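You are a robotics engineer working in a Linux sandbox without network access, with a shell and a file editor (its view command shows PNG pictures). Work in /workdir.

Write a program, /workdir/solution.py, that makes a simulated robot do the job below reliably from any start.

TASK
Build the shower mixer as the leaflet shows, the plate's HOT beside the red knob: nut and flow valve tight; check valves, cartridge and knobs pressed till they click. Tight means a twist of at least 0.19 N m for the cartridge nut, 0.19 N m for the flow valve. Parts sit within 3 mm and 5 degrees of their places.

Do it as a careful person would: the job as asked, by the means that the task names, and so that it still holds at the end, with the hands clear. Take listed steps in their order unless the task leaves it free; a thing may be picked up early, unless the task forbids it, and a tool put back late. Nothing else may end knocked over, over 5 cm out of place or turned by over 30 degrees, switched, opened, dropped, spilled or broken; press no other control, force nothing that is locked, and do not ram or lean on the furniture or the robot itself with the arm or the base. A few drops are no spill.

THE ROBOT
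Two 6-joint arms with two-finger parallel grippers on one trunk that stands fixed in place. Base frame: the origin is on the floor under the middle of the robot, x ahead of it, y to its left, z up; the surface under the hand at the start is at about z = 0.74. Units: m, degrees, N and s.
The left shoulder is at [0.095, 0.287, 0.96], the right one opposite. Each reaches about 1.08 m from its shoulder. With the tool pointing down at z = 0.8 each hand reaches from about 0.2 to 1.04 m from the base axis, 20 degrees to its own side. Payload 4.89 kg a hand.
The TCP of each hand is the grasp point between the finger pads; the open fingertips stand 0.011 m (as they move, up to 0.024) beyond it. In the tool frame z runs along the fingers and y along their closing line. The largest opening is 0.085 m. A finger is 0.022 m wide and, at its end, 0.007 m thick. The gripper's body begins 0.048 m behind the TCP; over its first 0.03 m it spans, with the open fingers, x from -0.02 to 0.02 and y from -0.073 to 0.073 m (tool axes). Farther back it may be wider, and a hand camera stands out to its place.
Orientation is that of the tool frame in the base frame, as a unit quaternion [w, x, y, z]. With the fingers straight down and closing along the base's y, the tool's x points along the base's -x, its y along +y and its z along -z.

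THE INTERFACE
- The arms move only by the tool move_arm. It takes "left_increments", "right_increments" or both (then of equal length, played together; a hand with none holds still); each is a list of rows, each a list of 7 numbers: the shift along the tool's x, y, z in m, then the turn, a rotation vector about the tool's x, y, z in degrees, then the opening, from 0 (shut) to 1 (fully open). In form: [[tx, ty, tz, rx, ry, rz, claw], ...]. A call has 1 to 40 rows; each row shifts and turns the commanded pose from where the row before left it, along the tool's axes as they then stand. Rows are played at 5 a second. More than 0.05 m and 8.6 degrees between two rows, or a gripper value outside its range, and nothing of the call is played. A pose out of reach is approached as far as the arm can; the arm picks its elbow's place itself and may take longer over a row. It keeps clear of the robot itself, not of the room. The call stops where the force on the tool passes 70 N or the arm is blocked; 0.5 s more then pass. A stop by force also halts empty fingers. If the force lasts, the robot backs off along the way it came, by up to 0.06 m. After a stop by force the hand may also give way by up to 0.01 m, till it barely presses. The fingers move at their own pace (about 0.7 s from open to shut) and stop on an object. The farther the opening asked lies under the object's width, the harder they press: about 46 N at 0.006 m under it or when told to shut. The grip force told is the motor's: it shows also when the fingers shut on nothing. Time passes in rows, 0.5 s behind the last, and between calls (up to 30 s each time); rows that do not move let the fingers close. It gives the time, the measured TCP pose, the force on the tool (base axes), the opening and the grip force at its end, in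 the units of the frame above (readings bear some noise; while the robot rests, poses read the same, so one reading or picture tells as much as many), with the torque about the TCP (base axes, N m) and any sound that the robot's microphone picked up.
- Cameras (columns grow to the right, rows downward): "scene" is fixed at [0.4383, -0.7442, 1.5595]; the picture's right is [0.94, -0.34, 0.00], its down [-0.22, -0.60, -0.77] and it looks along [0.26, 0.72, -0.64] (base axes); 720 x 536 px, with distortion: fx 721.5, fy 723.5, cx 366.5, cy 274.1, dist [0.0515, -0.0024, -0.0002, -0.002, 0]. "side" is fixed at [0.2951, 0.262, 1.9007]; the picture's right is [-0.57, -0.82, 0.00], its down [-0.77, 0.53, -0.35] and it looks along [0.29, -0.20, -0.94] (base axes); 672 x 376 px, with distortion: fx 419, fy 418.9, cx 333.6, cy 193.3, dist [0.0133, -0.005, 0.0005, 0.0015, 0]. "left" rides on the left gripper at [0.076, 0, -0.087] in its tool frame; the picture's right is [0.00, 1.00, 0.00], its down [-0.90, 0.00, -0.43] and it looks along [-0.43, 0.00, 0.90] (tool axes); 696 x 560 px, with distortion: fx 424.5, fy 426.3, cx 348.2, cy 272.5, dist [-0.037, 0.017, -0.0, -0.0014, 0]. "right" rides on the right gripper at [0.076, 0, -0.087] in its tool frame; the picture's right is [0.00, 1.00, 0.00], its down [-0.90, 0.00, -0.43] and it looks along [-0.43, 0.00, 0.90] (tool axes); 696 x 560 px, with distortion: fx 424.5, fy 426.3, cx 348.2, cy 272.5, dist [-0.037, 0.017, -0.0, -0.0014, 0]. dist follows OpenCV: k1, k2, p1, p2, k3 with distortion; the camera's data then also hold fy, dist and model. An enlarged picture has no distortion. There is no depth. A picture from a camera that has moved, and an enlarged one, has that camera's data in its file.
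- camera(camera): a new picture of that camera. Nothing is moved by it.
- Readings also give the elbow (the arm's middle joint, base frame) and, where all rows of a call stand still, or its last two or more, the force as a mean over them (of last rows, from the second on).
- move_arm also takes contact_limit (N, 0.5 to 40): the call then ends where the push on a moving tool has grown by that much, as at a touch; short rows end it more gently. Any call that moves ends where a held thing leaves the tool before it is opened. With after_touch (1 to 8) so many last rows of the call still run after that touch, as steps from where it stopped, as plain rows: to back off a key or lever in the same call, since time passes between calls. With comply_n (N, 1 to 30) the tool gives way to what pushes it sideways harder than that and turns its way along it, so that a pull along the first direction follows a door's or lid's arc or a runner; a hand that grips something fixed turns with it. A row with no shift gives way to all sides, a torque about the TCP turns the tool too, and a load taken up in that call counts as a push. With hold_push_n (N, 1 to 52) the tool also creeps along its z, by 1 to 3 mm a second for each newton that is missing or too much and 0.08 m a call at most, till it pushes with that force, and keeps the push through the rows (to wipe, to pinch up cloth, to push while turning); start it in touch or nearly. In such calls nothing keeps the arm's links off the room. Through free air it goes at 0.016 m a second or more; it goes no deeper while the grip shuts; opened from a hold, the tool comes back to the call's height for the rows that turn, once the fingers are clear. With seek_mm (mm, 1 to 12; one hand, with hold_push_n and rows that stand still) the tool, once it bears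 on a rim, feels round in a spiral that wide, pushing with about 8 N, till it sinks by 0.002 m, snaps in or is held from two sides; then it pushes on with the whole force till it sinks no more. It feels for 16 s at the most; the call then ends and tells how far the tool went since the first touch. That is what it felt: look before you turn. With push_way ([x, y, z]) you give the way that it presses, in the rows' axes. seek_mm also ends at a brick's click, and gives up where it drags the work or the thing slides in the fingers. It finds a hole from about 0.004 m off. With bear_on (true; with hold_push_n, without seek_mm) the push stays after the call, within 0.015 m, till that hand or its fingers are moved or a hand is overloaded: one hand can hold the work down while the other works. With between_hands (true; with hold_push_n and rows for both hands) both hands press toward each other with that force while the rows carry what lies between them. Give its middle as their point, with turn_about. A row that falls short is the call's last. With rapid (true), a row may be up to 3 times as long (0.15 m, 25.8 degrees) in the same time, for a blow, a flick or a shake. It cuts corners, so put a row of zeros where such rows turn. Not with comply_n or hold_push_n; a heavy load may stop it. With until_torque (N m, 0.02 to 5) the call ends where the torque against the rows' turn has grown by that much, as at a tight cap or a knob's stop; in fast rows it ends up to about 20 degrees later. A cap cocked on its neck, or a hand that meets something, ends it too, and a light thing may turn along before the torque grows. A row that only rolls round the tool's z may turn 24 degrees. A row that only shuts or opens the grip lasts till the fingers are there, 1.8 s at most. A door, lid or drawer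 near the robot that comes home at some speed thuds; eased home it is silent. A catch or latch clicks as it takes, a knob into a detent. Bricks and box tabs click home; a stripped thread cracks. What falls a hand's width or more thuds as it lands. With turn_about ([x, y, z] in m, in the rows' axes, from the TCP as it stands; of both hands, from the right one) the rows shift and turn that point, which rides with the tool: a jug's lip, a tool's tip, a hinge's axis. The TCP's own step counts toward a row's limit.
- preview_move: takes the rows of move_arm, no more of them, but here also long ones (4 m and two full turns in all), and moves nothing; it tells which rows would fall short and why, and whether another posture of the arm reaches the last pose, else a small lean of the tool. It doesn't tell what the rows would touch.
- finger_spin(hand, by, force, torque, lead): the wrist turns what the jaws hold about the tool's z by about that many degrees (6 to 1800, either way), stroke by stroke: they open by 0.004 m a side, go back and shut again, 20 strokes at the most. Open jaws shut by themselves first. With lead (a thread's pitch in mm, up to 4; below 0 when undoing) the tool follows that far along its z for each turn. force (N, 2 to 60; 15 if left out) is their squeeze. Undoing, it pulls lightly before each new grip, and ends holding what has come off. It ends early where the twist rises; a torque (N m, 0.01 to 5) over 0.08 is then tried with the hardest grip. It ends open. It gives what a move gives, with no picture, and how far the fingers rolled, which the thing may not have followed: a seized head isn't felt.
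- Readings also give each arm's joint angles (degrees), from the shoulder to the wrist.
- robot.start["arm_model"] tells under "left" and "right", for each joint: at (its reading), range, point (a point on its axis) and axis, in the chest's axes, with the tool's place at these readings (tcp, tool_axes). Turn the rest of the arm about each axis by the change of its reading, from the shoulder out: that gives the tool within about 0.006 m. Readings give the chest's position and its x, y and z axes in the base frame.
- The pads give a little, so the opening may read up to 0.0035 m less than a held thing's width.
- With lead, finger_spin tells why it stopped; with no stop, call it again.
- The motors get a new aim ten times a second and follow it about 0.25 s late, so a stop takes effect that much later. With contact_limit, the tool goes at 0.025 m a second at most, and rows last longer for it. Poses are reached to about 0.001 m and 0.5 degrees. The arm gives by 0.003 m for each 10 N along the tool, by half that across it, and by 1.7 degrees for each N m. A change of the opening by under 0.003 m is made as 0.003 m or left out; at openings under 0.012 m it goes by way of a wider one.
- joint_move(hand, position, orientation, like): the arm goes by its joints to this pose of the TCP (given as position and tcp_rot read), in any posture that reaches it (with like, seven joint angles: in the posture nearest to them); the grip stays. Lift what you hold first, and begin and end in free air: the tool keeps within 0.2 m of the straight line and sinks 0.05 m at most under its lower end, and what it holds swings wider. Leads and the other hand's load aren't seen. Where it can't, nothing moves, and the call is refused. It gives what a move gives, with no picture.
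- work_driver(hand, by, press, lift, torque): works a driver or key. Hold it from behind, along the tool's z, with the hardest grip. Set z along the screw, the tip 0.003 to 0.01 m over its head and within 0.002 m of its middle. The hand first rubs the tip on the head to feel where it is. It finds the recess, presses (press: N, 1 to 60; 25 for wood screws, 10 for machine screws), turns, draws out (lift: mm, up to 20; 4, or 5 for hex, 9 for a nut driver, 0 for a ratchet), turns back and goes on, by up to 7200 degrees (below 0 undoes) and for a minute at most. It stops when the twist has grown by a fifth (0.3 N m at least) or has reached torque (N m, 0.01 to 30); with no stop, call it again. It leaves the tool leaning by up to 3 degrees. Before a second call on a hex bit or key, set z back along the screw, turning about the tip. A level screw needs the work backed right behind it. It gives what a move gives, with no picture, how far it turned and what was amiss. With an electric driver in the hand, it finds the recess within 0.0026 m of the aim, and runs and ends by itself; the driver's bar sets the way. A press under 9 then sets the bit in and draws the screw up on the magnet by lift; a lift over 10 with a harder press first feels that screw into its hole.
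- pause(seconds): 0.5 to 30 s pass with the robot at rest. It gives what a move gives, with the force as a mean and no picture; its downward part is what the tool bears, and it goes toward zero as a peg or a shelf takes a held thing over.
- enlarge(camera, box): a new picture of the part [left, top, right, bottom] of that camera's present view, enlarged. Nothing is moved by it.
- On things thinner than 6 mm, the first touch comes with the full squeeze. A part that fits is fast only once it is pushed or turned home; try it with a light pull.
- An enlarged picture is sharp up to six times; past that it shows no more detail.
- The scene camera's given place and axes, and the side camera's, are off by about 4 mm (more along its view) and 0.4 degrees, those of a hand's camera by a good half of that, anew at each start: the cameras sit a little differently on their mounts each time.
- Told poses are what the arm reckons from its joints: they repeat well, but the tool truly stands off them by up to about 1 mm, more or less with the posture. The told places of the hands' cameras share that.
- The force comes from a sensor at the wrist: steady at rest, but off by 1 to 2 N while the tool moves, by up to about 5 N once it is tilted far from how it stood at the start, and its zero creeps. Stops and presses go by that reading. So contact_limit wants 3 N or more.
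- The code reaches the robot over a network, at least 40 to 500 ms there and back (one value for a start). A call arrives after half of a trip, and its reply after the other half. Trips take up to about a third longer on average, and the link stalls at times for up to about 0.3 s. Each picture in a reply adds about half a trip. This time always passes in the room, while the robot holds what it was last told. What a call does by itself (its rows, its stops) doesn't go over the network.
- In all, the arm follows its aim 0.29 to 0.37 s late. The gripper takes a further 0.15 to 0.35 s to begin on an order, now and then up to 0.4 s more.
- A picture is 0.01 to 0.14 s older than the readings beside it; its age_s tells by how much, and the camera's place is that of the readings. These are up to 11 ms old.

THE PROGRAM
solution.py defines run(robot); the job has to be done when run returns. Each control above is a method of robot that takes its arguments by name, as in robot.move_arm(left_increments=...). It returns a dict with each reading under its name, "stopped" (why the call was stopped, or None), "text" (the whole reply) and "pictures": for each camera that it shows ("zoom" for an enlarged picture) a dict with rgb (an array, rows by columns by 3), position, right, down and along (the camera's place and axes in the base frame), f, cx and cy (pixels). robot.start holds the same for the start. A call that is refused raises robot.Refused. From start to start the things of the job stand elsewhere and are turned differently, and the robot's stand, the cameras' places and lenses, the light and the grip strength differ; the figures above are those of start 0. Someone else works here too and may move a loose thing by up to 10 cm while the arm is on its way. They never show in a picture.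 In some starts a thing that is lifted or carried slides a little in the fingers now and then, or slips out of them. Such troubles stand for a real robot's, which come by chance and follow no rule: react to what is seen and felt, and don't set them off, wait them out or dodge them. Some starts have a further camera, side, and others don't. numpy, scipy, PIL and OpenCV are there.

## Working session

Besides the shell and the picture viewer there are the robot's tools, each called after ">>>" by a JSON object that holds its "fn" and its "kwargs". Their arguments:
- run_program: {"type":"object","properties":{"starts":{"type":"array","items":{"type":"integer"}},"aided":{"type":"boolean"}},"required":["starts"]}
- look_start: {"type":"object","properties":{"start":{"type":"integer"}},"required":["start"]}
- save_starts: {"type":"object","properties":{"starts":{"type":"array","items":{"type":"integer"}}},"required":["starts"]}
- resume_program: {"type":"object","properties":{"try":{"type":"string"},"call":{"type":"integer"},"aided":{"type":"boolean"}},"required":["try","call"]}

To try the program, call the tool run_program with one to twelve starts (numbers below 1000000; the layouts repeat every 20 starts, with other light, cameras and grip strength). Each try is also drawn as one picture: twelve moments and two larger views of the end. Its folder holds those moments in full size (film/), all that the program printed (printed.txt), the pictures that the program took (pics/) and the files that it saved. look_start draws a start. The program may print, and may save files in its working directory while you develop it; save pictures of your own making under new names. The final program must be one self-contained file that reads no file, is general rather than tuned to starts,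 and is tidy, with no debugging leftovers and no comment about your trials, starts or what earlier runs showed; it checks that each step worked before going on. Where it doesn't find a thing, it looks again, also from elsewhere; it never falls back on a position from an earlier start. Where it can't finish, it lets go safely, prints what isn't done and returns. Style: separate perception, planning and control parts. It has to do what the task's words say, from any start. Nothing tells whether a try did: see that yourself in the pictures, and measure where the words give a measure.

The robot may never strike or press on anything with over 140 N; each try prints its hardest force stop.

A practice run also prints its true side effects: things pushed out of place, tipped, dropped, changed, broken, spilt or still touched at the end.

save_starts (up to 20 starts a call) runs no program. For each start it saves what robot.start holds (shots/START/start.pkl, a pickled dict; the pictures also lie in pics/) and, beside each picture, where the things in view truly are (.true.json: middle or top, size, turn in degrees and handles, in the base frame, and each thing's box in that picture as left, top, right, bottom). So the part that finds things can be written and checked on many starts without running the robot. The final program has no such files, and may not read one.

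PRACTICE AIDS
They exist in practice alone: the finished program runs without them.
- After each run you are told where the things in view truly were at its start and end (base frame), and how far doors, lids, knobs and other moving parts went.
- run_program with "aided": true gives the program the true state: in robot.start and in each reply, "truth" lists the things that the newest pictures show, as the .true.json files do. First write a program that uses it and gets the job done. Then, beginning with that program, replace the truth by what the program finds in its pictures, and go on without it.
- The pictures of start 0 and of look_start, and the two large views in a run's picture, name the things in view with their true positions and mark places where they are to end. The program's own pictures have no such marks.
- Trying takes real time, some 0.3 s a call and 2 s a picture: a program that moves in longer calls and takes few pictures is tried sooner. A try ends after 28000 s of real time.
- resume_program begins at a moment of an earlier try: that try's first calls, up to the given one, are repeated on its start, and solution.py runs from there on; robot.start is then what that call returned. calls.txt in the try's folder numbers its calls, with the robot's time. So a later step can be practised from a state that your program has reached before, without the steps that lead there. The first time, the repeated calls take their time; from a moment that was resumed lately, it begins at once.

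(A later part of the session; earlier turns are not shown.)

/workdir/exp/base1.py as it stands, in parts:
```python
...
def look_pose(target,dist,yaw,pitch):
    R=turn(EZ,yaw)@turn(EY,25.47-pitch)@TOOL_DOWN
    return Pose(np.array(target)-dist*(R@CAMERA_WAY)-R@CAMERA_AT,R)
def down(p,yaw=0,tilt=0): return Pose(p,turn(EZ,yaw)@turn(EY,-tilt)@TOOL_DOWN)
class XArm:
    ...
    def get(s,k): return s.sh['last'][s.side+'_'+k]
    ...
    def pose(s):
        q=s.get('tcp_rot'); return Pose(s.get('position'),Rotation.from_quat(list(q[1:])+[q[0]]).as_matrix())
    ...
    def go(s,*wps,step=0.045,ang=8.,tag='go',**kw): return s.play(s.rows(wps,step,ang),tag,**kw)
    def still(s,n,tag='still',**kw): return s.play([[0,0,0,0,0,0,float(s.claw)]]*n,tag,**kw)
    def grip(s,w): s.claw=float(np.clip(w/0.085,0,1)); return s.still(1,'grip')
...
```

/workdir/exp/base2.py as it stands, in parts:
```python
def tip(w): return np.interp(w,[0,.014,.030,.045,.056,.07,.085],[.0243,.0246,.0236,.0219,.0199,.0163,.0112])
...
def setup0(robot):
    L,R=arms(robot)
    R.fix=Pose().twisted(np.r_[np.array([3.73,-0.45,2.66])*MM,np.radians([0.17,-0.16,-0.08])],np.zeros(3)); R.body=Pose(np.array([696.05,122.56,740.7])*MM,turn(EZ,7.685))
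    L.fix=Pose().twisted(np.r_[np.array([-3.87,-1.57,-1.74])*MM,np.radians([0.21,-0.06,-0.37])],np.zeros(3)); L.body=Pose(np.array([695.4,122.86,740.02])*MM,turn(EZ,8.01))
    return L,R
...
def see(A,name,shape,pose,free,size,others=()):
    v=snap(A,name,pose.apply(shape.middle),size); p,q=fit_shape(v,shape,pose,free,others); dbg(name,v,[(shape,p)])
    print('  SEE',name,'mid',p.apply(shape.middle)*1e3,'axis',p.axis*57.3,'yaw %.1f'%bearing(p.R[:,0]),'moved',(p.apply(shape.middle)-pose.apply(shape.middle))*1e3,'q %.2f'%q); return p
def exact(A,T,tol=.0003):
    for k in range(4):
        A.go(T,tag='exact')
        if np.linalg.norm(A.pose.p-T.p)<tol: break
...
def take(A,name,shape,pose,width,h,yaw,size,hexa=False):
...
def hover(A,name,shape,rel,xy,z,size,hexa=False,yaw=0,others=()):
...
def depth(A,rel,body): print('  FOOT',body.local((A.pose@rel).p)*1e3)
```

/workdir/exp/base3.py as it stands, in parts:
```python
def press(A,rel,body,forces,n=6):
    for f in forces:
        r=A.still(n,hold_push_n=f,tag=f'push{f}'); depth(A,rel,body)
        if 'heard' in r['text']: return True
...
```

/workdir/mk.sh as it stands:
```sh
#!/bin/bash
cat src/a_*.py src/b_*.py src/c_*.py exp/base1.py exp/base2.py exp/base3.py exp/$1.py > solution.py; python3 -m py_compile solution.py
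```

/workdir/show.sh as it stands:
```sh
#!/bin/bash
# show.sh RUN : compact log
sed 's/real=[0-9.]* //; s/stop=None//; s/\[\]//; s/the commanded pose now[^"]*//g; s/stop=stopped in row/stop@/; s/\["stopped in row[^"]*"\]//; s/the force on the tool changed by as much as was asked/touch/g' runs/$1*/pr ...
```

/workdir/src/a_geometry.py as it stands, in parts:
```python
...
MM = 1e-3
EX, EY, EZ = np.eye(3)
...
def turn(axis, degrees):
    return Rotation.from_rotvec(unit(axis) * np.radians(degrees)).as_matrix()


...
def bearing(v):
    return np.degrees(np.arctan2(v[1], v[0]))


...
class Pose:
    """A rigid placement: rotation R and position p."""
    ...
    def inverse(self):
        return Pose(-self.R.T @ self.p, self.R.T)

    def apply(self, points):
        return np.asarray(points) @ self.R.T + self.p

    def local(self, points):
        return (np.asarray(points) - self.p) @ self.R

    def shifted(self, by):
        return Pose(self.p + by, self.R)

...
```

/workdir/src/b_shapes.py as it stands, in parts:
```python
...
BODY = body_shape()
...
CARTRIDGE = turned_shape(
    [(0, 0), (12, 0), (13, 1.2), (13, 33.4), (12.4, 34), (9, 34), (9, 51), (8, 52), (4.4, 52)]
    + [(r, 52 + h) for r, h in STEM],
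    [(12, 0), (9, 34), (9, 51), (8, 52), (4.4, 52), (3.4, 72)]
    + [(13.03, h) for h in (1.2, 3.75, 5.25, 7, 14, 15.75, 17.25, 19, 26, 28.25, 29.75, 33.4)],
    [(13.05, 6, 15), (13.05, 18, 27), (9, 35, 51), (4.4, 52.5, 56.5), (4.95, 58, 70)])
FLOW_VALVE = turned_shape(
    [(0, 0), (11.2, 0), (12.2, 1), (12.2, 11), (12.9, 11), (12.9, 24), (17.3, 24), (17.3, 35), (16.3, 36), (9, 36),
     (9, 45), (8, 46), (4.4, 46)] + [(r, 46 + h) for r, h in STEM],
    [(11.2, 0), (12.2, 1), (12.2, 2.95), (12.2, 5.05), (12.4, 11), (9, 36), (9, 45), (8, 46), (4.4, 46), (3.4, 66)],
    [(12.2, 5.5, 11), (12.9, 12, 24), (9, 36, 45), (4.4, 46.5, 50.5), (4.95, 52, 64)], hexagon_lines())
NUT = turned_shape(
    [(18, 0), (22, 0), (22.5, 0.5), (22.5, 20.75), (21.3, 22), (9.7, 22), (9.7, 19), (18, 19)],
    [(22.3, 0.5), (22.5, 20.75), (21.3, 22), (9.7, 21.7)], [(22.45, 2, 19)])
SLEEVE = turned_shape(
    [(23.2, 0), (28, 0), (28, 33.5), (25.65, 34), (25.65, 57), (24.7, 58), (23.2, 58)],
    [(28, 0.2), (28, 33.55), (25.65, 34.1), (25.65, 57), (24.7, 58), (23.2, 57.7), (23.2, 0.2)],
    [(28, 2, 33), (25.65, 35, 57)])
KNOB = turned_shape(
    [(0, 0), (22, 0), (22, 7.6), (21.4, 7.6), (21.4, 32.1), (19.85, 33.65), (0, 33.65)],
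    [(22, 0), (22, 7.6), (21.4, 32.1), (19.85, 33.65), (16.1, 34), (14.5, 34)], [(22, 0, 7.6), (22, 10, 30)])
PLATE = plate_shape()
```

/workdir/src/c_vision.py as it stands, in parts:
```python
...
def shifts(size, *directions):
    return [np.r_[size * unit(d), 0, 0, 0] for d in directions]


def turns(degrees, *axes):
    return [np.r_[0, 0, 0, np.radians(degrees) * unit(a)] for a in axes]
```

View /workdir/tmp/m.png

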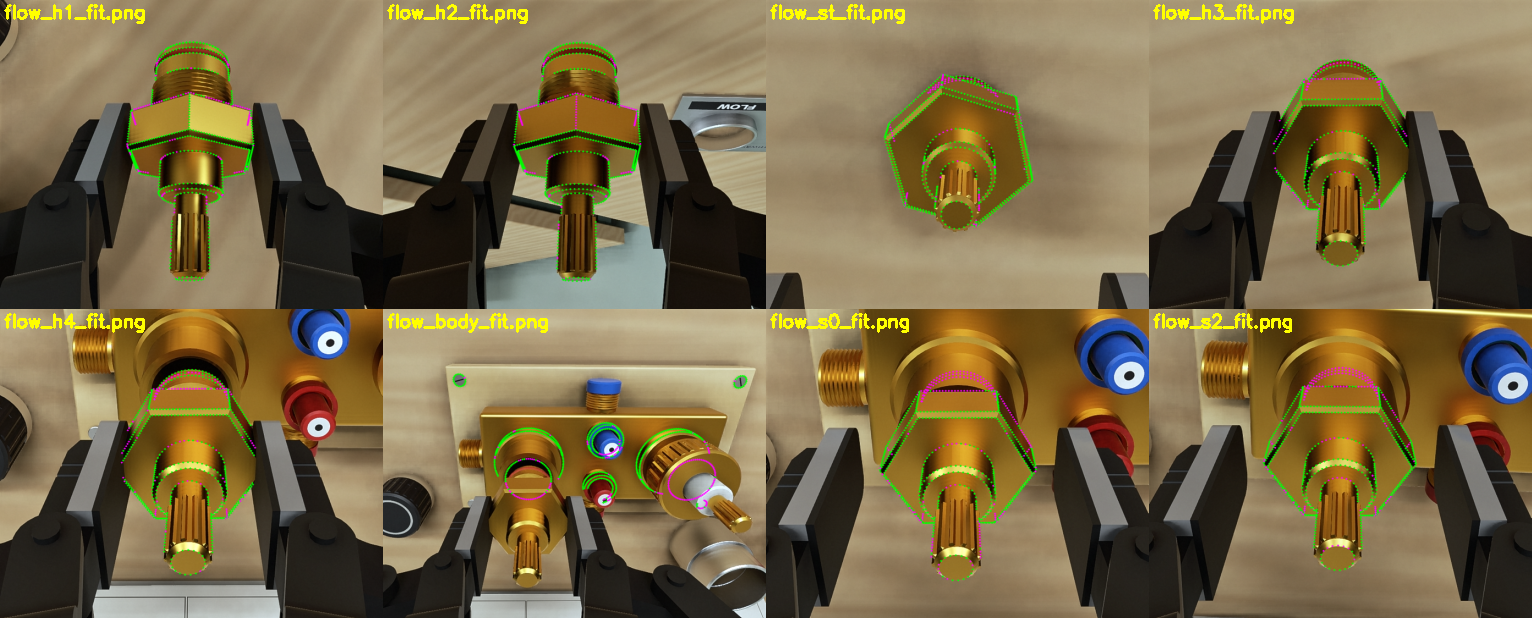

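```bash
cd /workdir && cat > exp/e9.py <<'EOF'
def run(robot):
    L,R=setup0(robot)
    R.go(R.pose.shifted(.1*EZ),down([0.45,-0.5,1.05]))
    placed=[(CARTRIDGE,L.body@Pose([0,.048,.04])),(NUT,L.body@Pose([0,.048,.056])),(FLOW_VALVE,L.body@Pose([0,-.048,.046]))]
    for k,(xy,y,yaw) in enumerate((((.657,.442),-48,8),((.782,.252),48,30))):
        L.go(down([*xy,.98]))
        rel=take(L,f'sl{k}',SLEEVE,Pose([*xy,.74]),.0513,.038,yaw,.09)
        L.go(down([*L.pose.p[:2],.94],yaw))
        rel,body=hover(L,f'sl{k}',SLEEVE,rel,(0,y),112,.09,others=placed)
        L.go(L.pose.shifted(-.078*EZ),step=.002,contact_limit=4,tag='insert'); depth(L,rel,body)
        press(L,rel,body,(6,10))
        L.grip(.065); L.go(L.pose.shifted(.08*EZ)); L.still(1)
        p=see(L,f'sl{k}_done',SLEEVE,body@Pose([0,y*MM,.04]),shifts(.001,EX,EY,EZ),.1,[(BODY,body)]+placed); print('  SLEEVE',body.local(p.p)*1e3)
        placed.append((SLEEVE,p))
    L.go(down([0.45,0.55,1.05]))
    R.go(down([.80,-.2,.95]))
    p=Pose([.829,-.212,.74],turn(EZ,-42))
    R.go(look_pose(p.p,.27,-42,10)); R.still(1)
    p=see(R,'plate',PLATE,p,shifts(.003,EX,EY)+turns(2,EZ),.22)
    c=p.apply([0,.048,0]); G=down(c+EZ*(.0045+tip(.0588)),bearing(p.R[:,0])); R.claw=.074/.085
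    R.go(G.shifted(.05*EZ)); R.go(G.shifted(.015*EZ),step=.004); R.go(G,step=.003,contact_limit=4); R.grip(0); R.still(2)
    rel=R.pose.inverse()@p
    R.go(G.shifted(.03*EZ)); R.still(1)
    T=R.pose; q=see(R,'plate_h1',PLATE,T@rel,shifts(.0015,EX,EY,EZ)+turns(2,EX,EY,EZ),.24); rel=T.inverse()@q; print('  HELD',rel.p*1e3,rel.axis*57.3)
    R.go(G.shifted(.13*EZ))
    def aim(z): return R.body@Pose([0,0,z*MM])@rel.inverse()
    R.go(aim(125)); R.go(aim(118)); R.still(1)
    T=R.pose; q=see(R,'plate_h2',PLATE,T@rel,shifts(.0015,EX,EY,EZ)+turns(2,EX,EY,EZ),.24); rel=T.inverse()@q; print('  HELD',rel.p*1e3,rel.axis*57.3)
    R.go(aim(102),step=.004,contact_limit=4); exact(R,aim(100)); print('  plate in body',R.body.local((R.pose@rel).apply([[0,.048,0],[0,-.048,0]]))*1e3)
    R.go(R.pose.shifted(-.03*EZ),step=.001,contact_limit=4,tag='insert'); depth(R,rel,R.body)
    press(R,rel,R.body,(6,10))
    T=R.pose; q=see(R,'plate_h3',PLATE,T@rel,shifts(.0015,EX,EY,EZ)+turns(2,EX,EY,EZ),.24,placed)
    R.grip(.074); R.go(R.pose.shifted(.1*EZ)); R.still(1)
    q=see(R,'plate_done',PLATE,q,shifts(.0015,EX,EY,EZ)+turns(2,EX,EY,EZ),.24,placed); print('  PLATE',R.body.local(q.p)*1e3)
EOF
./mk.sh e9
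```

```text
(no output)
```

>>> {"fn": "resume_program", "kwargs": {"try": "009_start0", "call": 249}}

```text
start 0: the program ran to its end; ended at 652 s after 86 calls; force stops 0; side effects: none; picture: runs/010_start0/film.png
truly, at the start (base frame, m): trim sleeve middle [0.782, 0.252, 0.769], turned -114.0 degrees; trim sleeve middle [0.657, 0.442, 0.769], turned -180.0 degrees; cover plate middle [0.829, -0.212, 0.747], turned -132.0 degrees; red check valve middle [0.591, 0.142, 0.747], turned -107.0 degrees; blue check valve middle [0.651, -0.146, 0.747], turned -56.0 degrees; thermostat cartridge middle [0.496, 0.061, 0.753], turned 178.0 degrees; cartridge nut middle [0.408, 0.338, 0.751], turned 2.0 degrees; flow valve middle [0.642, -0.044, 0.759], turned -140.0 degrees; temperature knob middle [0.762, 0.339, 0.757], turned 78.0 degrees; flow knob middle [0.767, -0.024, 0.757], turned 172.0 degrees
truly, at the end (base frame, m): trim sleeve middle [0.689, 0.17, 0.809], turned -136.0 degrees; trim sleeve middle [0.683, 0.281, 0.769], turned -180.0 degrees; cover plate middle [0.83, -0.211, 0.747], turned -132.0 degrees; red check valve middle [0.712, 0.125, 0.792], turned 153.0 degrees; blue check valve middle [0.678, 0.12, 0.792], turned -128.0 degrees; thermostat cartridge middle [0.689, 0.17, 0.816], turned 128.0 degrees; cartridge nut middle [0.689, 0.17, 0.807], turned -170.0 degrees; flow valve middle [0.649, -0.039, 0.759], turned -138.0 degrees; temperature knob middle [0.762, 0.339, 0.757], turned 78.0 degrees; flow knob middle [0.767, -0.024, 0.757], turned 172.0 degrees; leaflet middle [0.96, 0.146, 0.873], turned -82.0 degrees
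E plate_h2 mid [695.57 123.15 862.43] axis [-3.13  0.48 57.21] yaw 10.0 moved [-0.56  0.56 -0.18] q 0.24
  HELD [  0.95 -47.75  24.67] [  2.63   5.66 -56.96]
go right t=636.1 real=2.6 p=[697.  167.8 876.5] F=[0.6, -0.5, 1.8] T=[0.02, 0.05, 0.01] w=0.0 g=33.9 stop=stopped in row 5 (right hand): the force on the tool changed by as much as was asked; the commanded pose now lies on the row's line, as far along as the tool got ["stopped in row 5 (right hand): the force on the tool changed by as much as was asked; the commanded pose now lies on the row's line, as far along as the tool got"]
exact right t=637.2 real=1.6 p=[697.4 167.9 876.4] F=[-2.3, -0.7, 13.2] T=[-0.04, 0.22, 0.05] w=0.0 g=33.9 stop=None []
exact right t=638.3 real=1.7 p=[697.5 168.  876.2] F=[-5.6, -2.1, 24.5] T=[-0.06, 0.4, -0.02] w=0.0 g=33.8 stop=None []
exact right t=639.4 real=1.9 p=[697.3 167.9 876.2] F=[-6.6, -1.0, 34.2] T=[-0.13, 0.44, -0.02] w=0.0 g=33.7 stop=None []
exact right t=640.4 real=2.1 p=[697.6 168.  875.9] F=[-10.9, -2.7, 46.3] T=[-0.09, 0.56, 0.07] w=0.0 g=33.8 stop=None []
  plate in body [[ -0.25  48.32 106.01]
 [  0.25 -47.68 106.06]]
insert right t=641.9 real=2.5 p=[699.3 167.2 876.2] F=[-3.2, -0.5, 7.7] T=[-0.03, 0.36, 0.01] w=0.0 g=33.6 stop=stopped in row 4 (right hand): the force on the tool changed by as much as was asked; the commanded pose now lies on the row's line, as far along as the tool got ["stopped in row 4 (right hand): the force on the tool changed by as much as was asked; the commanded pose now lies on the row's line, as far along as the tool got"]
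  FOOT [  1.33  -0.61 106.26]
push6 right t=644.0 real=3.3 p=[699.6 167.2 876.1] F=[-2.8, 0.2, 5.9] T=[-0.06, 0.13, 0.0] w=0.0 g=34.0 stop=None []
  FOOT [  1.86  -0.86 106.42]
push10 right t=646.1 real=3.2 p=[699.5 167.2 876.1] F=[-1.9, -0.3, 9.2] T=[-0.13, 0.09, 0.01] w=0.0 g=33.9 stop=None []
  FOOT [  1.82  -0.85 106.42]
  SEE plate_h3 mid [698.69 121.88 848.57] axis [-2.36  1.29 57.24] yaw 8.5 moved [ 0.72 -0.09 -1.54] q 0.25
grip right t=649.1 real=3.4 p=[699.5 167.2 875.9] F=[0.0, 0.1, 0.9] T=[-0.03, 0.0, 0.0] w=74.5 g=0.1 stop=None []
go right t=650.5 real=1.3 p=[699.6 167.2 971.4] F=[0.4, -0.5, 1.0] T=[0.05, 0.06, 0.01] w=74.5 g=0.1 stop=None []
still right t=651.6 real=0.9 p=[699.8 167.4 971.5] F=[0.5, -0.3, 0.8] T=[0.03, 0.07, 0.01] w=74.5 g=0.2 stop=None []
  SEE plate_done mid [697.79 123.98 848.05] axis [-2.42  1.53 57.23] yaw 8.7 moved [-0.9   2.1  -0.53] q 0.20
  PLATE [  2.03   1.08 104.35]
```

```bash
cd /workdir && ./show.sh 010 230 | grep -v '^exact\|^still' | sed -n 1,78p; head -3 runs/010_start0/calls.txt; sed -n '190,200p;245,253p' runs/010_start0/calls.txt
```

```text
go right t=509.3 p=[ 450.1 -500.1 1047.6] F=[1.1, 1.2, 0.0] T=[-0.18, 0.15, -0.01] w=0.0 g=37.1  
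go left t=511.6 p=[657.  442.2 980.2] F=[-0.1, 0.0, 0.5] T=[0.0, -0.01, 0.0] w=59.8 g=0.1  
go left t=513.9 p=[658.2 442.9 873.9] F=[-0.5, -0.5, 0.8] T=[0.08, -0.1, 0.02] w=67.3 g=0.0  
  SEE sl0_st mid [656.69 441.38 769.  ] axis [ 0.   0.  57.3] yaw 0.0 moved [-0.31 -0.62  0.  ] q 0.74
go left t=519.2 p=[656.8 441.1 817.7] F=[-0.5, 0.2, 1.3] T=[-0.02, -0.08, 0.0] w=67.3 g=0.0  
go left t=521.1 p=[657.5 441.8 798.9] F=[-0.2, -0.1, 1.0] T=[0.03, -0.01, 0.0] w=67.3 g=0.3  
grip left t=523.2 p=[657.5 441.8 799.1] F=[-0.2, 0.1, 1.1] T=[0.0, 0.0, 0.0] w=50.7 g=44.6  
  expect foot [ 0.38 -0.21 59.11]
go left t=525.5 p=[656.  441.  828.4] F=[-0.1, -0.4, -0.2] T=[0.05, -0.02, -0.01] w=50.7 g=44.6  
  SEE sl0_h3 mid [655.67 440.65 798.44] axis [-0.48  0.09 57.3 ] yaw 0.0 moved [0.23 0.17 0.15] q 0.70
  HELD foot [ 0.12 -0.03 58.96] axis [  0.48  -0.19 -57.3 ]
go left t=527.6 p=[655.5 441.4 940.4] F=[-0.3, -0.4, -0.1] T=[0.1, -0.04, -0.01] w=50.7 g=45.0  
go left t=530.0 p=[688.2 195.2 930. ] F=[-0.1, 0.1, 0.8] T=[-0.03, 0.01, 0.01] w=0.0 g=25.7 stop@ 8 (left hand): the held thing left the tool; the commanded pose is now the measured one ['heard: thud', 'stopped in row 8 (left hand
  SEE sl0_h4 mid [688.01 196.68 902.03] axis [ 2.73  2.06 57.2 ] yaw 0.5 moved [0.43 1.63 1.99] q 0.14
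  HELD foot [ 1.06  0.64 56.92] axis [ -2.65   1.56 -57.22]
  SEE sl0_body mid [696.11 122.44 785.08] axis [ 0.   0.  57.3] yaw 8.0 moved [ 0.71 -0.42  0.06] q 0.79
  foot in body [ -0.66 -47.9  113.03]
insert left t=545.8 p=[700.4  74.3 832.3] F=[-0.3, -0.2, 1.1] T=[0.02, -0.01, 0.0] w=0.0 g=33.5  
  FOOT [ -1.15 -46.32  35.33]
push6 left t=547.9 p=[700.6  75.4 825.3] F=[-0.1, -0.6, 1.1] T=[0.08, 0.01, 0.04] w=0.0 g=33.7  
  FOOT [ -0.79 -45.26  28.33]
push10 left t=550.0 p=[700.9  74.8 822.5] F=[-3.0, 1.3, 9.6] T=[-0.02, 0.02, 0.03] w=0.0 g=33.4  
  FOOT [ -0.36 -46.02  25.53]
grip left t=556.3 p=[700.9  74.7 822.9] F=[-1.3, 0.4, 3.9] T=[-0.07, -0.3, 0.0] w=1.7 g=0.1  
go left t=557.7 p=[702.1  74.8 898.6] F=[0.0, -0.8, 0.0] T=[0.11, 0.0, 0.0] w=64.9 g=0.2  
  SEE sl0_done mid [701.45  74.42 807.96] axis [ 0.   0.  57.3] yaw 8.0 moved [-1.35 -0.49 -1.12] q 0.11
  SLEEVE [ -1.41 -48.3   38.88]
go left t=561.3 p=[782.2 252.3 979.7] F=[-0.3, -0.3, 0.4] T=[0.04, -0.04, -0.01] w=64.9 g=0.1  
go left t=563.4 p=[782.1 252.1 873.8] F=[-0.2, -0.3, 1.1] T=[0.05, -0.03, 0.01] w=67.7 g=0.1  
  SEE sl1_st mid [782.16 251.65 769.  ] axis [ 0.   0.  57.3] yaw 0.0 moved [ 0.16 -0.35  0.  ] q 0.79
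go left t=568.7 p=[782.5 252.  819. ] F=[-0.2, -0.3, 1.4] T=[0.05, -0.03, 0.0] w=67.7 g=0.1  
go left t=570.8 p=[782.9 252.2 799.2] F=[-0.1, -0.2, 1.2] T=[0.03, 0.01, 0.01] w=67.7 g=0.1  
grip left t=573.1 p=[782.5 251.9 799.2] F=[0.0, -0.1, 0.9] T=[0.03, 0.0, 0.02] w=51.3 g=45.5  
  expect foot [ 0.13  0.12 59.2 ]
go left t=575.4 p=[781.6 251.6 828.1] F=[-0.3, -0.2, -0.3] T=[0.04, -0.02, 0.01] w=51.3 g=45.6  
  SEE sl1_h3 mid [781.09 250.88 798.05] axis [-0.19 -0.53 57.3 ] yaw -0.5 moved [-0.22 -0.73  0.15] q 0.71
  HELD foot [ 0.64 -0.41 59.05] axis [  0.37  -0.14 -57.3 ]
go left t=577.5 p=[781.8 251.4 940.6] F=[-0.4, -0.3, 0.1] T=[0.05, -0.04, -0.01] w=51.3 g=45.7  
go left t=579.4 p=[689.3 171.3 918.9] F=[-0.2, -0.4, 0.2] T=[0.08, -0.03, 0.0] w=51.3 g=45.5  
  SEE sl1_h4 mid [688.03 171.31 888.55] axis [ 0.23 -0.43 57.3 ] yaw -22.2 moved [-0.27  0.41 -0.1 ] q 0.78
  HELD foot [ 0.9   0.06 59.16] axis [  0.27  -0.2  -57.3 ]
  SEE sl1_body mid [695.72 122.5  784.91] axis [ 0.   0.  57.3] yaw 8.0 moved [ 0.32 -0.36 -0.11] q 0.77
  foot in body [ -0.38  48.37 114.44]
insert left t=594.8 p=[690.1 170.2 839.2] F=[0.2, -0.5, 1.5] T=[0.08, 0.03, 0.02] w=51.3 g=45.6 stop@ 39 (left hand): touch; "stopped in row 39 (left hand): touch; "]
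  FOOT [-0.09 47.62 40.14]
push6 left t=596.8 p=[690.1 170.  839.2] F=[-0.2, -1.0, 5.3] T=[0.22, 0.12, 0.03] w=51.3 g=45.5  
  FOOT [-0.22 47.67 40.14]
push10 left t=598.9 p=[690.2 169.9 839.1] F=[-1.0, 0.3, 10.0] T=[0.31, 0.18, 0.09] w=51.3 g=46.1  
  FOOT [-0.01 47.55 40.03]
grip left t=600.8 p=[690.2 169.9 839.1] F=[0.0, -0.2, 0.9] T=[0.02, 0.04, 0.03] w=64.9 g=0.0  
go left t=602.1 p=[689.3 170.3 914.7] F=[0.1, -0.6, 0.5] T=[0.09, 0.02, -0.02] w=64.9 g=0.1  
  SEE sl1_done mid [689.52 169.82 808.65] axis [ 0.   0.  57.3] yaw 8.0 moved [ 0.49 -0.21 -0.26] q 0.83
  SLEEVE [ 0.45 47.72 39.74]
go left t=606.8 p=[ 451.5  551.  1049.3] F=[0.0, -0.7, 0.9] T=[0.1, 0.02, -0.02] w=64.9 g=0.1  
go right t=610.8 p=[ 800.7 -201.4  950.8] F=[0.3, -0.1, 0.4] T=[0.0, 0.03, -0.01] w=0.0 g=36.7  
go right t=613.9 p=[ 830.8 -213.2  901.3] F=[0.0, 0.1, 1.7] T=[-0.07, -0.05, 0.01] w=0.0 g=36.9  
  SEE plate mid [ 829.11 -212.51  743.  ] axis [ 0.   0.  57.3] yaw -41.5 moved [ 0.11 -0.51  0.  ] q 0.84
go right t=617.2 p=[ 861.2 -176.   813.3] F=[0.4, -0.4, 0.7] T=[0.03, 0.04, 0.01] w=74.1 g=0.1  
go right t=619.8 p=[ 860.9 -176.4  778.5] F=[1.1, -0.3, 1.4] T=[0.03, 0.14, 0.01] w=74.1 g=0.0  
go right t=621.7 p=[ 861.  -176.5  764. ] F=[0.5, 0.0, 1.4] T=[-0.02, 0.07, 0.0] w=74.1 g=0.1  
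grip right t=623.9 p=[ 860.7 -176.4  763.8] F=[0.9, -0.4, 0.4] T=[0.14, -0.03, 0.02] w=58.8 g=45.6  
go right t=626.2 p=[ 860.4 -176.4  793.9] F=[0.7, 0.4, 1.1] T=[-0.08, 0.12, -0.01] w=53.0 g=1.1  
  SEE plate_h1 mid [ 828.17 -212.06  772.65] axis [ 3.3   3.74 57.08] yaw -37.1 moved [-0.63  0.49 -0.64] q 0.23
  HELD [  0.57 -48.27  24.45] [ -0.28   4.86 -57.09]
go right t=628.8 p=[ 860.4 -176.6  893.5] F=[0.5, 0.2, 0.5] T=[-0.02, 0.08, -0.02] w=0.0 g=34.2  
go right t=631.5 p=[693.7 168.6 894.1] F=[0.5, -0.3, 0.7] T=[0.04, 0.07, -0.01] w=0.0 g=33.8  
go right t=632.6 p=[694.1 168.5 888. ] F=[1.0, -0.4, 1.2] T=[0.04, 0.13, 0.02] w=0.0 g=34.4  
  SEE plate_h2 mid [695.57 123.15 862.43] axis [-3.13  0.48 57.21] yaw 10.0 moved [-0.56  0.56 -0.18] q 0.24
  HELD [  0.95 -47.75  24.67] [  2.63   5.66 -56.96]
go right t=636.1 p=[697.  167.8 876.5] F=[0.6, -0.5, 1.8] T=[0.02, 0.05, 0.01] w=0.0 g=33.9 stop@ 5 (right hand): touch; "stopped in row 5 (right hand): touch; "]
  plate in body [[ -0.25  48.32 106.01]
 [  0.25 -47.68 106.06]]
insert right t=641.9 p=[699.3 167.2 876.2] F=[-3.2, -0.5, 7.7] T=[-0.03, 0.36, 0.01] w=0.0 g=33.6 stop@ 4 (right hand): touch; "stopped in row 4 (right hand): touch; "]
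  FOOT [  1.33  -0.61 106.26]
push6 right t=644.0 p=[699.6 167.2 876.1] F=[-2.8, 0.2, 5.9] T=[-0.06, 0.13, 0.0] w=0.0 g=34.0  
  FOOT [  1.86  -0.86 106.42]
push10 right t=646.1 p=[699.5 167.2 876.1] F=[-1.9, -0.3, 9.2] T=[-0.13, 0.09, 0.01] w=0.0 g=33.9  
  FOOT [  1.82  -0.85 106.42]
1 2.2 s move_arm
2 7.1 s move_arm
3 8.2 s move_arm
190 312.5 s move_arm
191 314.5 s move_arm
192 384.2 s finger_spin
193 384.4 s enlarge
194 384.8 s camera
195 385.1 s camera
196 413.1 s finger_spin
197 415.4 s move_arm
198 416.9 s move_arm
199 418.1 s move_arm
200 419.3 s move_arm
245 498.1 s enlarge
246 500.8 s finger_spin
247 501.1 s enlarge
248 503.8 s finger_spin
249 504.0 s enlarge
250 504.4 s camera
251 504.7 s camera
252 509.3 s move_arm
253 511.6 s move_arm
```

View /workdir/runs/010_start0/film.png

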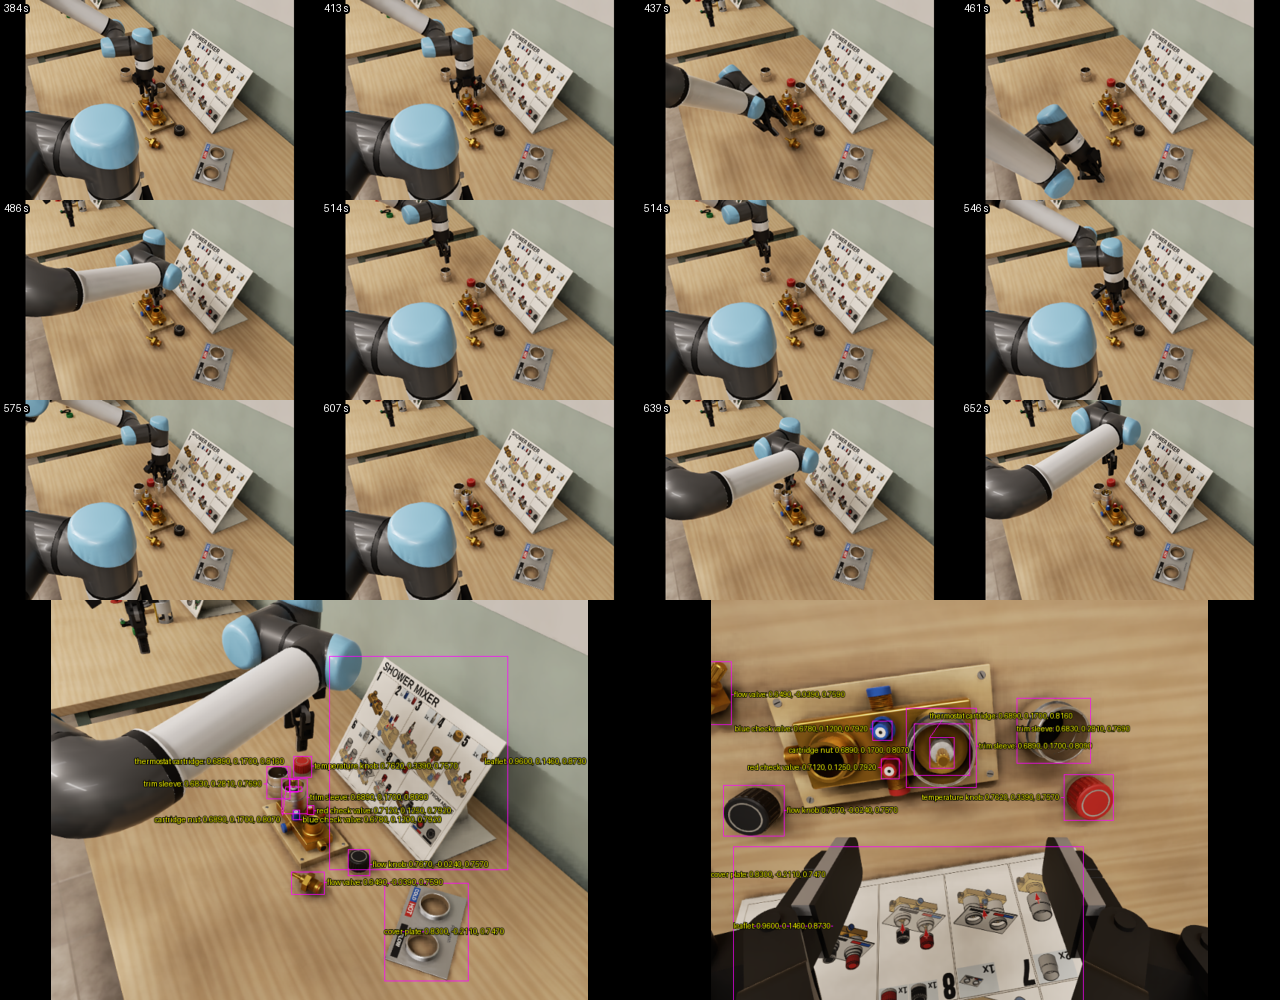

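```bash
cd /workdir && cat > exp/e10.py <<'EOF'
def where(A,name,skip=None):
    A.claw=1.; A.go(Pose([*A.pose.p[:2],1.0],A.pose.R),down([.66,.25 if A.side=='left' else -.1,1.1])); r=A.r.camera(camera=A.side)
    for t in r['truth']:
        if t['name']==name and np.linalg.norm(np.array(t['centre'][:2])-A.body.p[:2])>.07: print(t); return t
def lost(A): return A.get('finger_force')<20 or A.get('width')<.005
def run(robot):
    L,R=setup0(robot)
    R.go(R.pose.shifted(.1*EZ),down([0.45,-0.5,1.05]))
    placed=[(CARTRIDGE,L.body@Pose([0,.048,.04])),(NUT,L.body@Pose([0,.048,.056]))]
    for k,y in enumerate((-48,48)):
      for attempt in range(3):
        t=where(L,'trim sleeve'); xy=t['centre'][:2]
        if t['tilt']: return
        L.go(down([*xy,.98]))
        rel=take(L,f'sl{k}',SLEEVE,Pose([*xy,.74]),.0513,.038,20,.09)
        if lost(L): continue
        L.go(down([*L.pose.p[:2],.925],20))
        if lost(L): continue
        rel,body=hover(L,f'sl{k}',SLEEVE,rel,(0,y),112,.09,others=placed)
        if lost(L): continue
        L.go(L.pose.shifted(-.078*EZ),step=.002,contact_limit=4,tag='insert'); depth(L,rel,body)
        L.grip(.065); L.go(L.pose.shifted(.08*EZ)); L.still(1)
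        p=see(L,f'sl{k}_done',SLEEVE,body@Pose([0,y*MM,.04]),shifts(.001,EX,EY,EZ),.1,[(BODY,body)]+placed); print('  SLEEVE',body.local(p.p)*1e3)
        placed.append((SLEEVE,p)); break
    L.go(down([0.45,0.55,1.05]))
    for attempt in range(4):
        t=where(R,'cover plate')
        p=Pose([*t['centre'][:2],.74],turn(EZ,t['yaw']+90))
        R.go(look_pose(p.p,.27,-42,10)); R.still(1)
        p=see(R,'plate',PLATE,p,shifts(.003,EX,EY)+turns(2,EZ),.22)
        c=p.apply([0,.048,0]); G=down(c+EZ*(.0045+tip(.0588)),bearing(p.R[:,0])); R.claw=.074/.085
        R.go(G.shifted(.05*EZ)); R.go(G.shifted(.015*EZ),step=.004); R.go(G,step=.003,contact_limit=4); R.grip(0); R.still(2)
        rel=R.pose.inverse()@p
        R.go(G.shifted(.03*EZ),step=.01); R.still(1)
        if lost(R): continue
        T=R.pose; q=see(R,'plate_h1',PLATE,T@rel,shifts(.0015,EX,EY,EZ)+turns(2,EX,EY,EZ),.24); rel=T.inverse()@q; print('  HELD',rel.p*1e3,rel.axis*57.3)
        R.go(G.shifted(.125*EZ),step=.02)
        if lost(R): continue
        def aim(z): return R.body@Pose([0,0,z*MM])@rel.inverse()
        R.go(aim(125),aim(118),step=.02); R.still(1)
        if lost(R): continue
        T=R.pose; q=see(R,'plate_h2',PLATE,T@rel,shifts(.0015,EX,EY,EZ)+turns(2,EX,EY,EZ),.24); rel=T.inverse()@q; print('  HELD',rel.p*1e3,rel.axis*57.3)
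        R.go(aim(102),step=.004,contact_limit=4); R.go(aim(100)); print('  plate in body',R.body.local((R.pose@rel).apply([[0,.048,0],[0,-.048,0]]))*1e3)
        R.go(R.pose.shifted(-.03*EZ),step=.001,contact_limit=4,tag='insert'); depth(R,rel,R.body)
        press(R,rel,R.body,(6,10))
        T=R.pose; q=see(R,'plate_h3',PLATE,T@rel,shifts(.0015,EX,EY,EZ)+turns(2,EX,EY,EZ),.24,placed)
        R.grip(.074); R.go(R.pose.shifted(.1*EZ)); R.still(1)
        q=see(R,'plate_done',PLATE,q,shifts(.0015,EX,EY,EZ)+turns(2,EX,EY,EZ),.24,placed); print('  PLATE',R.body.local(q.p)*1e3)
        placed.append((PLATE,q)); break
    R.go(down([0.45,-0.5,1.05]))
    for attempt in range(3):
        t=where(L,'temperature knob'); xy=t['centre'][:2]
        if t['tilt']: return
        L.go(down([*xy,.98]))
        rel=take(L,'knob',KNOB,Pose([*xy,.74]),.044,.010,20,.07)
        if lost(L): continue
        L.go(down([*L.pose.p[:2],.90],20))
        rel,body=hover(L,'knob',KNOB,rel,(0,48),112,.07,others=placed)
        if lost(L): continue
        L.go(L.pose.shifted(-.02*EZ),step=.001,contact_limit=4,tag='insert'); depth(L,rel,body)
        press(L,rel,body,(8,12,16,20,25,30,35,40,45))
        L.grip(.06); L.go(L.pose.shifted(.08*EZ)); L.still(1)
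        p=see(L,'knob_done',KNOB,body@Pose([0,.048,.098]),shifts(.001,EX,EY,EZ),.08); print('  KNOB',body.local(p.p)*1e3); break
EOF
./mk.sh e10
```

```text
(no output)
```

>>> {"fn": "resume_program", "kwargs": {"try": "009_start0", "call": 249, "aided": true}}

```text
start 0: the program ran to its end; ended at 704 s after 114 calls; force stops 0; side effects: none; picture: runs/011_start0/film.png
truly, at the start (base frame, m): trim sleeve middle [0.782, 0.252, 0.769], turned -114.0 degrees; trim sleeve middle [0.657, 0.442, 0.769], turned -180.0 degrees; cover plate middle [0.829, -0.212, 0.747], turned -132.0 degrees; red check valve middle [0.591, 0.142, 0.747], turned -107.0 degrees; blue check valve middle [0.651, -0.146, 0.747], turned -56.0 degrees; thermostat cartridge middle [0.496, 0.061, 0.753], turned 178.0 degrees; cartridge nut middle [0.408, 0.338, 0.751], turned 2.0 degrees; flow valve middle [0.642, -0.044, 0.759], turned -140.0 degrees; temperature knob middle [0.762, 0.339, 0.757], turned 78.0 degrees; flow knob middle [0.767, -0.024, 0.757], turned 172.0 degrees
truly, at the end (base frame, m): trim sleeve middle [0.701, 0.075, 0.809], turned -127.0 degrees; trim sleeve middle [0.689, 0.171, 0.809], turned 164.0 degrees; cover plate middle [0.695, 0.123, 0.821], turned -83.0 degrees; red check valve middle [0.712, 0.125, 0.792], turned 153.0 degrees; blue check valve middle [0.678, 0.12, 0.792], turned -128.0 degrees; thermostat cartridge middle [0.689, 0.17, 0.816], turned 128.0 degrees; cartridge nut middle [0.689, 0.17, 0.807], turned -170.0 degrees; flow valve middle [0.649, -0.039, 0.759], turned -138.0 degrees; temperature knob middle [0.69, 0.17, 0.853], turned 64.0 degrees; flow knob middle [0.767, -0.024, 0.757], turned 172.0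 degrees; leaflet middle [0.96, 0.146, 0.873], turned -82.0 degrees
0.01, -0.04, 0.02] w=43.9 g=45.2 stop=None []
still left t=680.8 real=1.6 p=[687.7 170.4 891.1] F=[0.2, 0.1, 0.6] T=[-0.04, 0.02, 0.02] w=43.9 g=45.3 stop=None []
  SEE knob_h4 mid [687.11 170.69 875.7 ] axis [ 0.15 -0.59 57.3 ] yaw -12.0 moved [-0.8   0.29 -0.22] q 0.83
  HELD foot [ 0.45  0.28 32.23] axis [  0.13  -0.13 -57.3 ]
  SEE knob_body mid [695.83 122.71 784.89] axis [ 0.   0.  57.3] yaw 7.9 moved [ 0.43 -0.15 -0.13] q 0.18
exact left t=683.0 real=2.1 p=[689.8 169.9 885.8] F=[-0.3, 0.2, 1.1] T=[-0.04, -0.03, 0.01] w=43.9 g=45.1 stop=None []
exact left t=684.1 real=1.5 p=[690.  170.7 886.6] F=[0.2, -0.4, 0.8] T=[0.07, 0.05, -0.02] w=43.9 g=45.6 stop=None []
exact left t=685.2 real=1.6 p=[689.6 169.7 886.1] F=[-0.3, -0.4, 0.5] T=[0.06, -0.05, -0.02] w=43.9 g=45.4 stop=None []
exact left t=686.3 real=1.7 p=[689.6 169.8 886.1] F=[-0.3, -0.2, 1.1] T=[0.03, -0.05, -0.03] w=43.9 g=44.8 stop=None []
  foot in body [ -0.06  47.78 113.98]
insert left t=691.0 real=7.1 p=[690.2 170.3 870.1] F=[-0.7, 0.0, 2.2] T=[0.02, -0.05, -0.01] w=43.9 g=45.2 stop=stopped in row 20 (left hand): the force on the tool changed by as much as was asked; the commanded pose now lies on the row's line, as far along as the tool got ["stopped in row 20 (left hand): the force on the tool changed by as much as was asked; the commanded pose now lies on the row's line, as far along as the tool got"]
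  FOOT [ 0.61 48.19 97.98]
push8 left t=693.1 real=3.5 p=[690.3 170.3 869.9] F=[-1.1, 0.6, 7.5] T=[-0.01, 0.04, -0.01] w=43.9 g=44.6 stop=None []
  FOOT [ 0.71 48.18 97.78]
push12 left t=695.2 real=3.4 p=[690.4 170.3 869.8] F=[-2.1, 0.8, 11.6] T=[0.02, 0.08, -0.01] w=43.9 g=45.5 stop=None []
  FOOT [ 0.8  48.16 97.68]
push16 left t=697.3 real=3.8 p=[690.6 169.9 869.4] F=[-2.5, 0.7, 15.4] T=[0.05, 0.09, 0.0] w=43.9 g=45.2 stop=None []
  FOOT [ 1.01 47.74 97.28]
push20 left t=699.3 real=3.5 p=[690.3 170.2 868.5] F=[-4.4, 1.5, 20.1] T=[0.03, 0.16, 0.0] w=43.9 g=45.4 stop=None ['heard: snap']
  FOOT [ 0.76 48.14 96.38]
grip left t=701.2 real=2.7 p=[690.2 170.2 868.5] F=[-0.1, 0.0, 1.1] T=[0.0, -0.01, 0.01] w=60.5 g=0.1 stop=None []
go left t=702.5 real=1.3 p=[690.2 170.2 939.9] F=[-0.3, -0.1, 0.8] T=[-0.01, -0.05, -0.03] w=60.5 g=0.0 stop=None []
still left t=703.6 real=1.0 p=[690.4 170.1 939.9] F=[-0.4, 0.2, 0.6] T=[-0.06, -0.05, -0.03] w=60.5 g=0.1 stop=None []
  SEE knob_done mid [690.09 169.85 852.47] axis [ 0.   0.  57.3] yaw 7.9 moved [ 0.89 -0.39 -2.25] q 0.71
  KNOB [ 0.83 47.49 95.75]
```

```bash
cd /workdir; ./show.sh 011 210 | grep -v '^exact\|^still' | grep -n 'SEE\|HELD\|FOOT\|heard\|left the\|insert\|push\|PLATE\|KNOB\|SLEEVE\|grip\|name\|plate in' | cut -c1-230
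```

```text
3:{'name': 'trim sleeve', 'centre': [0.782, 0.252, 0.769], 'size': [0.056, 0.056, 0.058], 'yaw': -114.0, 'tilt': 0, 'foot_top_z': [0.74, 0.798]}
6:  SEE sl0_st mid [781.86 251.63 769.  ] axis [ 0.   0.  57.3] yaw 0.0 moved [-0.14 -0.37  0.  ] q 0.78
9:grip left t=526.7 p=[781.3 251.9 799. ] F=[-0.2, 0.3, 3.2] T=[-0.02, -0.07, 0.01] w=50.7 g=45.5  
12:  SEE sl0_h3 mid [782.16 250.62 797.98] axis [ 0.51 -0.25 57.3 ] yaw 0.0 moved [-0.04 -0.05  0.08] q 0.66
13:  HELD foot [-0.29 -0.34 58.92] axis [ -0.1   -0.12 -57.3 ]
16:  SEE sl0_h4 mid [702.29  75.17 888.28] axis [ 0.03 -0.01 57.3 ] yaw -11.8 moved [-0.37  0.17  0.19] q 0.75
17:  HELD foot [ 0.07 -0.11 58.72] axis [ -0.14  -0.13 -57.3 ]
18:  SEE sl0_body mid [694.97 122.53 785.01] axis [ 0.   0.  57.3] yaw 8.0 moved [-0.43 -0.33 -0.01] q 0.76
20:insert left t=548.8 p=[701.5  75.3 839.2] F=[-0.1, -0.3, 1.5] T=[-0.04, 0.01, 0.01] w=50.7 g=45.6 stop@ 39 (left hand): touch; "stopped in row 39 (left hand): touch; "]
21:  FOOT [  0.08 -47.46  40.47]
22:grip left t=550.2 p=[701.5  75.3 839.2] F=[0.0, -0.2, 0.8] T=[0.02, 0.0, 0.01] w=65.6 g=0.0  
24:  SEE sl0_done mid [702.32  75.2  808.57] axis [ 0.   0.  57.3] yaw 8.0 moved [ 0.67  0.2  -0.43] q 0.83
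25:  SLEEVE [  0.69 -47.89  39.57]
27:{'name': 'trim sleeve', 'centre': [0.657, 0.442, 0.769], 'size': [0.056, 0.056, 0.058], 'yaw': -180.0, 'tilt': 0, 'foot_top_z': [0.74, 0.798]}
30:  SEE sl1_st mid [656.58 441.16 769.  ] axis [ 0.   0.  57.3] yaw 0.0 moved [-0.42 -0.84  0.  ] q 0.76
33:grip left t=569.8 p=[656.7 440.8 798.6] F=[-0.3, -0.6, 1.1] T=[0.11, -0.04, 0.0] w=51.3 g=45.6  
36:  SEE sl1_h3 mid [657.11 440.74 798.9 ] axis [ 0.02 -0.05 57.3 ] yaw 0.0 moved [ 0.53 -0.32 -0.2 ] q 0.71
37:  HELD foot [-0.26 -0.17 58.8 ] axis [ -0.14   0.04 -57.3 ]
40:  SEE sl1_h4 mid [688.34 169.77 889.4 ] axis [-0.21  0.16 57.3 ] yaw -12.0 moved [-0.39 -0.09  0.2 ] q 0.75
41:  HELD foot [ 0.15 -0.2  58.6 ] axis [ -0.15   0.05 -57.3 ]
42:  SEE sl1_body mid [695.74 122.48 784.87] axis [ 0.   0.  57.3] yaw 8.0 moved [ 0.34 -0.38 -0.15] q 0.78
44:insert left t=592.0 p=[689.6 170.6 838.6] F=[-0.9, -0.3, 1.5] T=[0.03, -0.08, 0.01] w=50.7 g=44.8 stop@ 39 (left hand): touch; "stopped in row 39 (left hand): touch; "]
45:  FOOT [ 0.47 48.42 40.14]
46:grip left t=593.5 p=[689.6 170.7 838.7] F=[-0.4, -0.1, 1.2] T=[0.02, -0.05, 0.0] w=65.6 g=0.0  
48:  SEE sl1_done mid [689.37 170.72 808.69] axis [ 0.   0.  57.3] yaw 8.0 moved [ 0.3   0.71 -0.18] q 0.83
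49:  SLEEVE [ 0.4  48.66 39.82]
52:{'name': 'cover plate', 'centre': [0.829, -0.212, 0.747], 'size': [0.19, 0.11, 0.014], 'yaw': -132.0, 'tilt': 0, 'foot_top_z': [0.74, 0.754]}
54:  SEE plate mid [ 829.07 -212.48  743.  ] axis [ 0.   0.  57.3] yaw -41.5 moved [ 0.07 -0.48  0.  ] q 0.84
58:grip right t=618.4 p=[ 860.5 -176.   764.2] F=[0.0, 0.4, 1.1] T=[0.01, -0.13, 0.02] w=58.8 g=45.1  
60:  SEE plate_h1 mid [ 829.63 -212.86  773.26] axis [ 0.52  0.02 57.3 ] yaw -41.6 moved [0.32 0.35 0.88] q 0.87
61:  HELD [ -0.57 -47.74  23.19] [ -0.2    0.17 -57.3 ]
64:  SEE plate_h2 mid [696.7  123.09 860.8 ] axis [-0.18 -0.21 57.3 ] yaw 7.4 moved [ 0.26  0.08 -0.44] q 0.87
65:  HELD [ -0.85 -47.71  23.63] [ -0.06   0.26 -57.3 ]
68:  plate in body [[ -0.64  47.9  100.05]
70:insert right t=641.3 p=[688.4 169.8 838.1] F=[0.5, 1.0, 1.5] T=[-0.03, 0.05, 0.04] w=58.8 g=44.8 stop@ 31 (right hand): touch; "stopped in row 31 (right hand): touch; "]
71:  FOOT [-0.55  0.23 73.57]
72:push6 right t=643.4 p=[688.4 169.9 838. ] F=[0.0, 1.0, 4.6] T=[-0.36, 0.03, -0.03] w=58.8 g=45.2  
73:  FOOT [-0.49  0.37 73.38]
74:push10 right t=645.5 p=[688.7 170.  837.9] F=[-0.9, -2.4, 8.9] T=[0.22, 0.07, 0.02] w=58.8 g=45.1  
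75:  FOOT [-0.13  0.48 73.18]
76:  SEE plate_h3 mid [696.08 123.12 817.6 ] axis [ 0.14 -0.   57.3 ] yaw 7.5 moved [0.21 0.11 0.72] q 0.84
77:grip right t=648.2 p=[688.8 169.8 837.8] F=[0.4, -0.1, 1.1] T=[0.0, 0.05, 0.0] w=74.1 g=0.1  
79:  SEE plate_done mid [696.13 122.59 817.39] axis [ 0.03  0.12 57.3 ] yaw 7.5 moved [ 0.05 -0.52 -0.21] q 0.86
80:  PLATE [ 0.08  0.02 73.69]
83:{'name': 'temperature knob', 'centre': [0.762, 0.339, 0.757], 'size': [0.044, 0.044, 0.034], 'yaw': 78.0, 'tilt': 0, 'foot_top_z': [0.74, 0.774]}
86:  SEE knob_st mid [762.07 338.84 756.82] axis [ 0.   0.  57.3] yaw 0.0 moved [ 0.07 -0.16  0.  ] q 0.72
89:grip left t=673.1 p=[762.3 338.9 772.1] F=[-0.3, -0.4, 1.5] T=[0.02, -0.05, -0.01] w=43.9 g=45.6  
92:  SEE knob_h3 mid [761.8  339.19 786.42] axis [-0.38  0.57 57.3 ] yaw 0.0 moved [0.44 0.12 0.1 ] q 0.78
93:  HELD foot [-0.32 -0.28 32.  ] axis [  0.21   0.44 -57.3 ]
96:  SEE knob_h4 mid [687.11 170.69 875.7 ] axis [ 0.15 -0.59 57.3 ] yaw -12.0 moved [-0.8   0.29 -0.22] q 0.83
97:  HELD foot [ 0.45  0.28 32.23] axis [  0.13  -0.13 -57.3 ]
98:  SEE knob_body mid [695.83 122.71 784.89] axis [ 0.   0.  57.3] yaw 7.9 moved [ 0.43 -0.15 -0.13] q 0.18
100:insert left t=691.0 p=[690.2 170.3 870.1] F=[-0.7, 0.0, 2.2] T=[0.02, -0.05, -0.01] w=43.9 g=45.2 stop@ 20 (left hand): touch; "stopped in row 20 (left hand): touch; "]
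101:  FOOT [ 0.61 48.19 97.98]
102:push8 left t=693.1 p=[690.3 170.3 869.9] F=[-1.1, 0.6, 7.5] T=[-0.01, 0.04, -0.01] w=43.9 g=44.6  
103:  FOOT [ 0.71 48.18 97.78]
104:push12 left t=695.2 p=[690.4 170.3 869.8] F=[-2.1, 0.8, 11.6] T=[0.02, 0.08, -0.01] w=43.9 g=45.5  
105:  FOOT [ 0.8  48.16 97.68]
106:push16 left t=697.3 p=[690.6 169.9 869.4] F=[-2.5, 0.7, 15.4] T=[0.05, 0.09, 0.0] w=43.9 g=45.2  
107:  FOOT [ 1.01 47.74 97.28]
108:push20 left t=699.3 p=[690.3 170.2 868.5] F=[-4.4, 1.5, 20.1] T=[0.03, 0.16, 0.0] w=43.9 g=45.4  ['heard: snap']
109:  FOOT [ 0.76 48.14 96.38]
110:grip left t=701.2 p=[690.2 170.2 868.5] F=[-0.1, 0.0, 1.1] T=[0.0, -0.01, 0.01] w=60.5 g=0.1  
112:  SEE knob_done mid [690.09 169.85 852.47] axis [ 0.   0.  57.3] yaw 7.9 moved [ 0.89 -0.39 -2.25] q 0.71
113:  KNOB [ 0.83 47.49 95.75]
```

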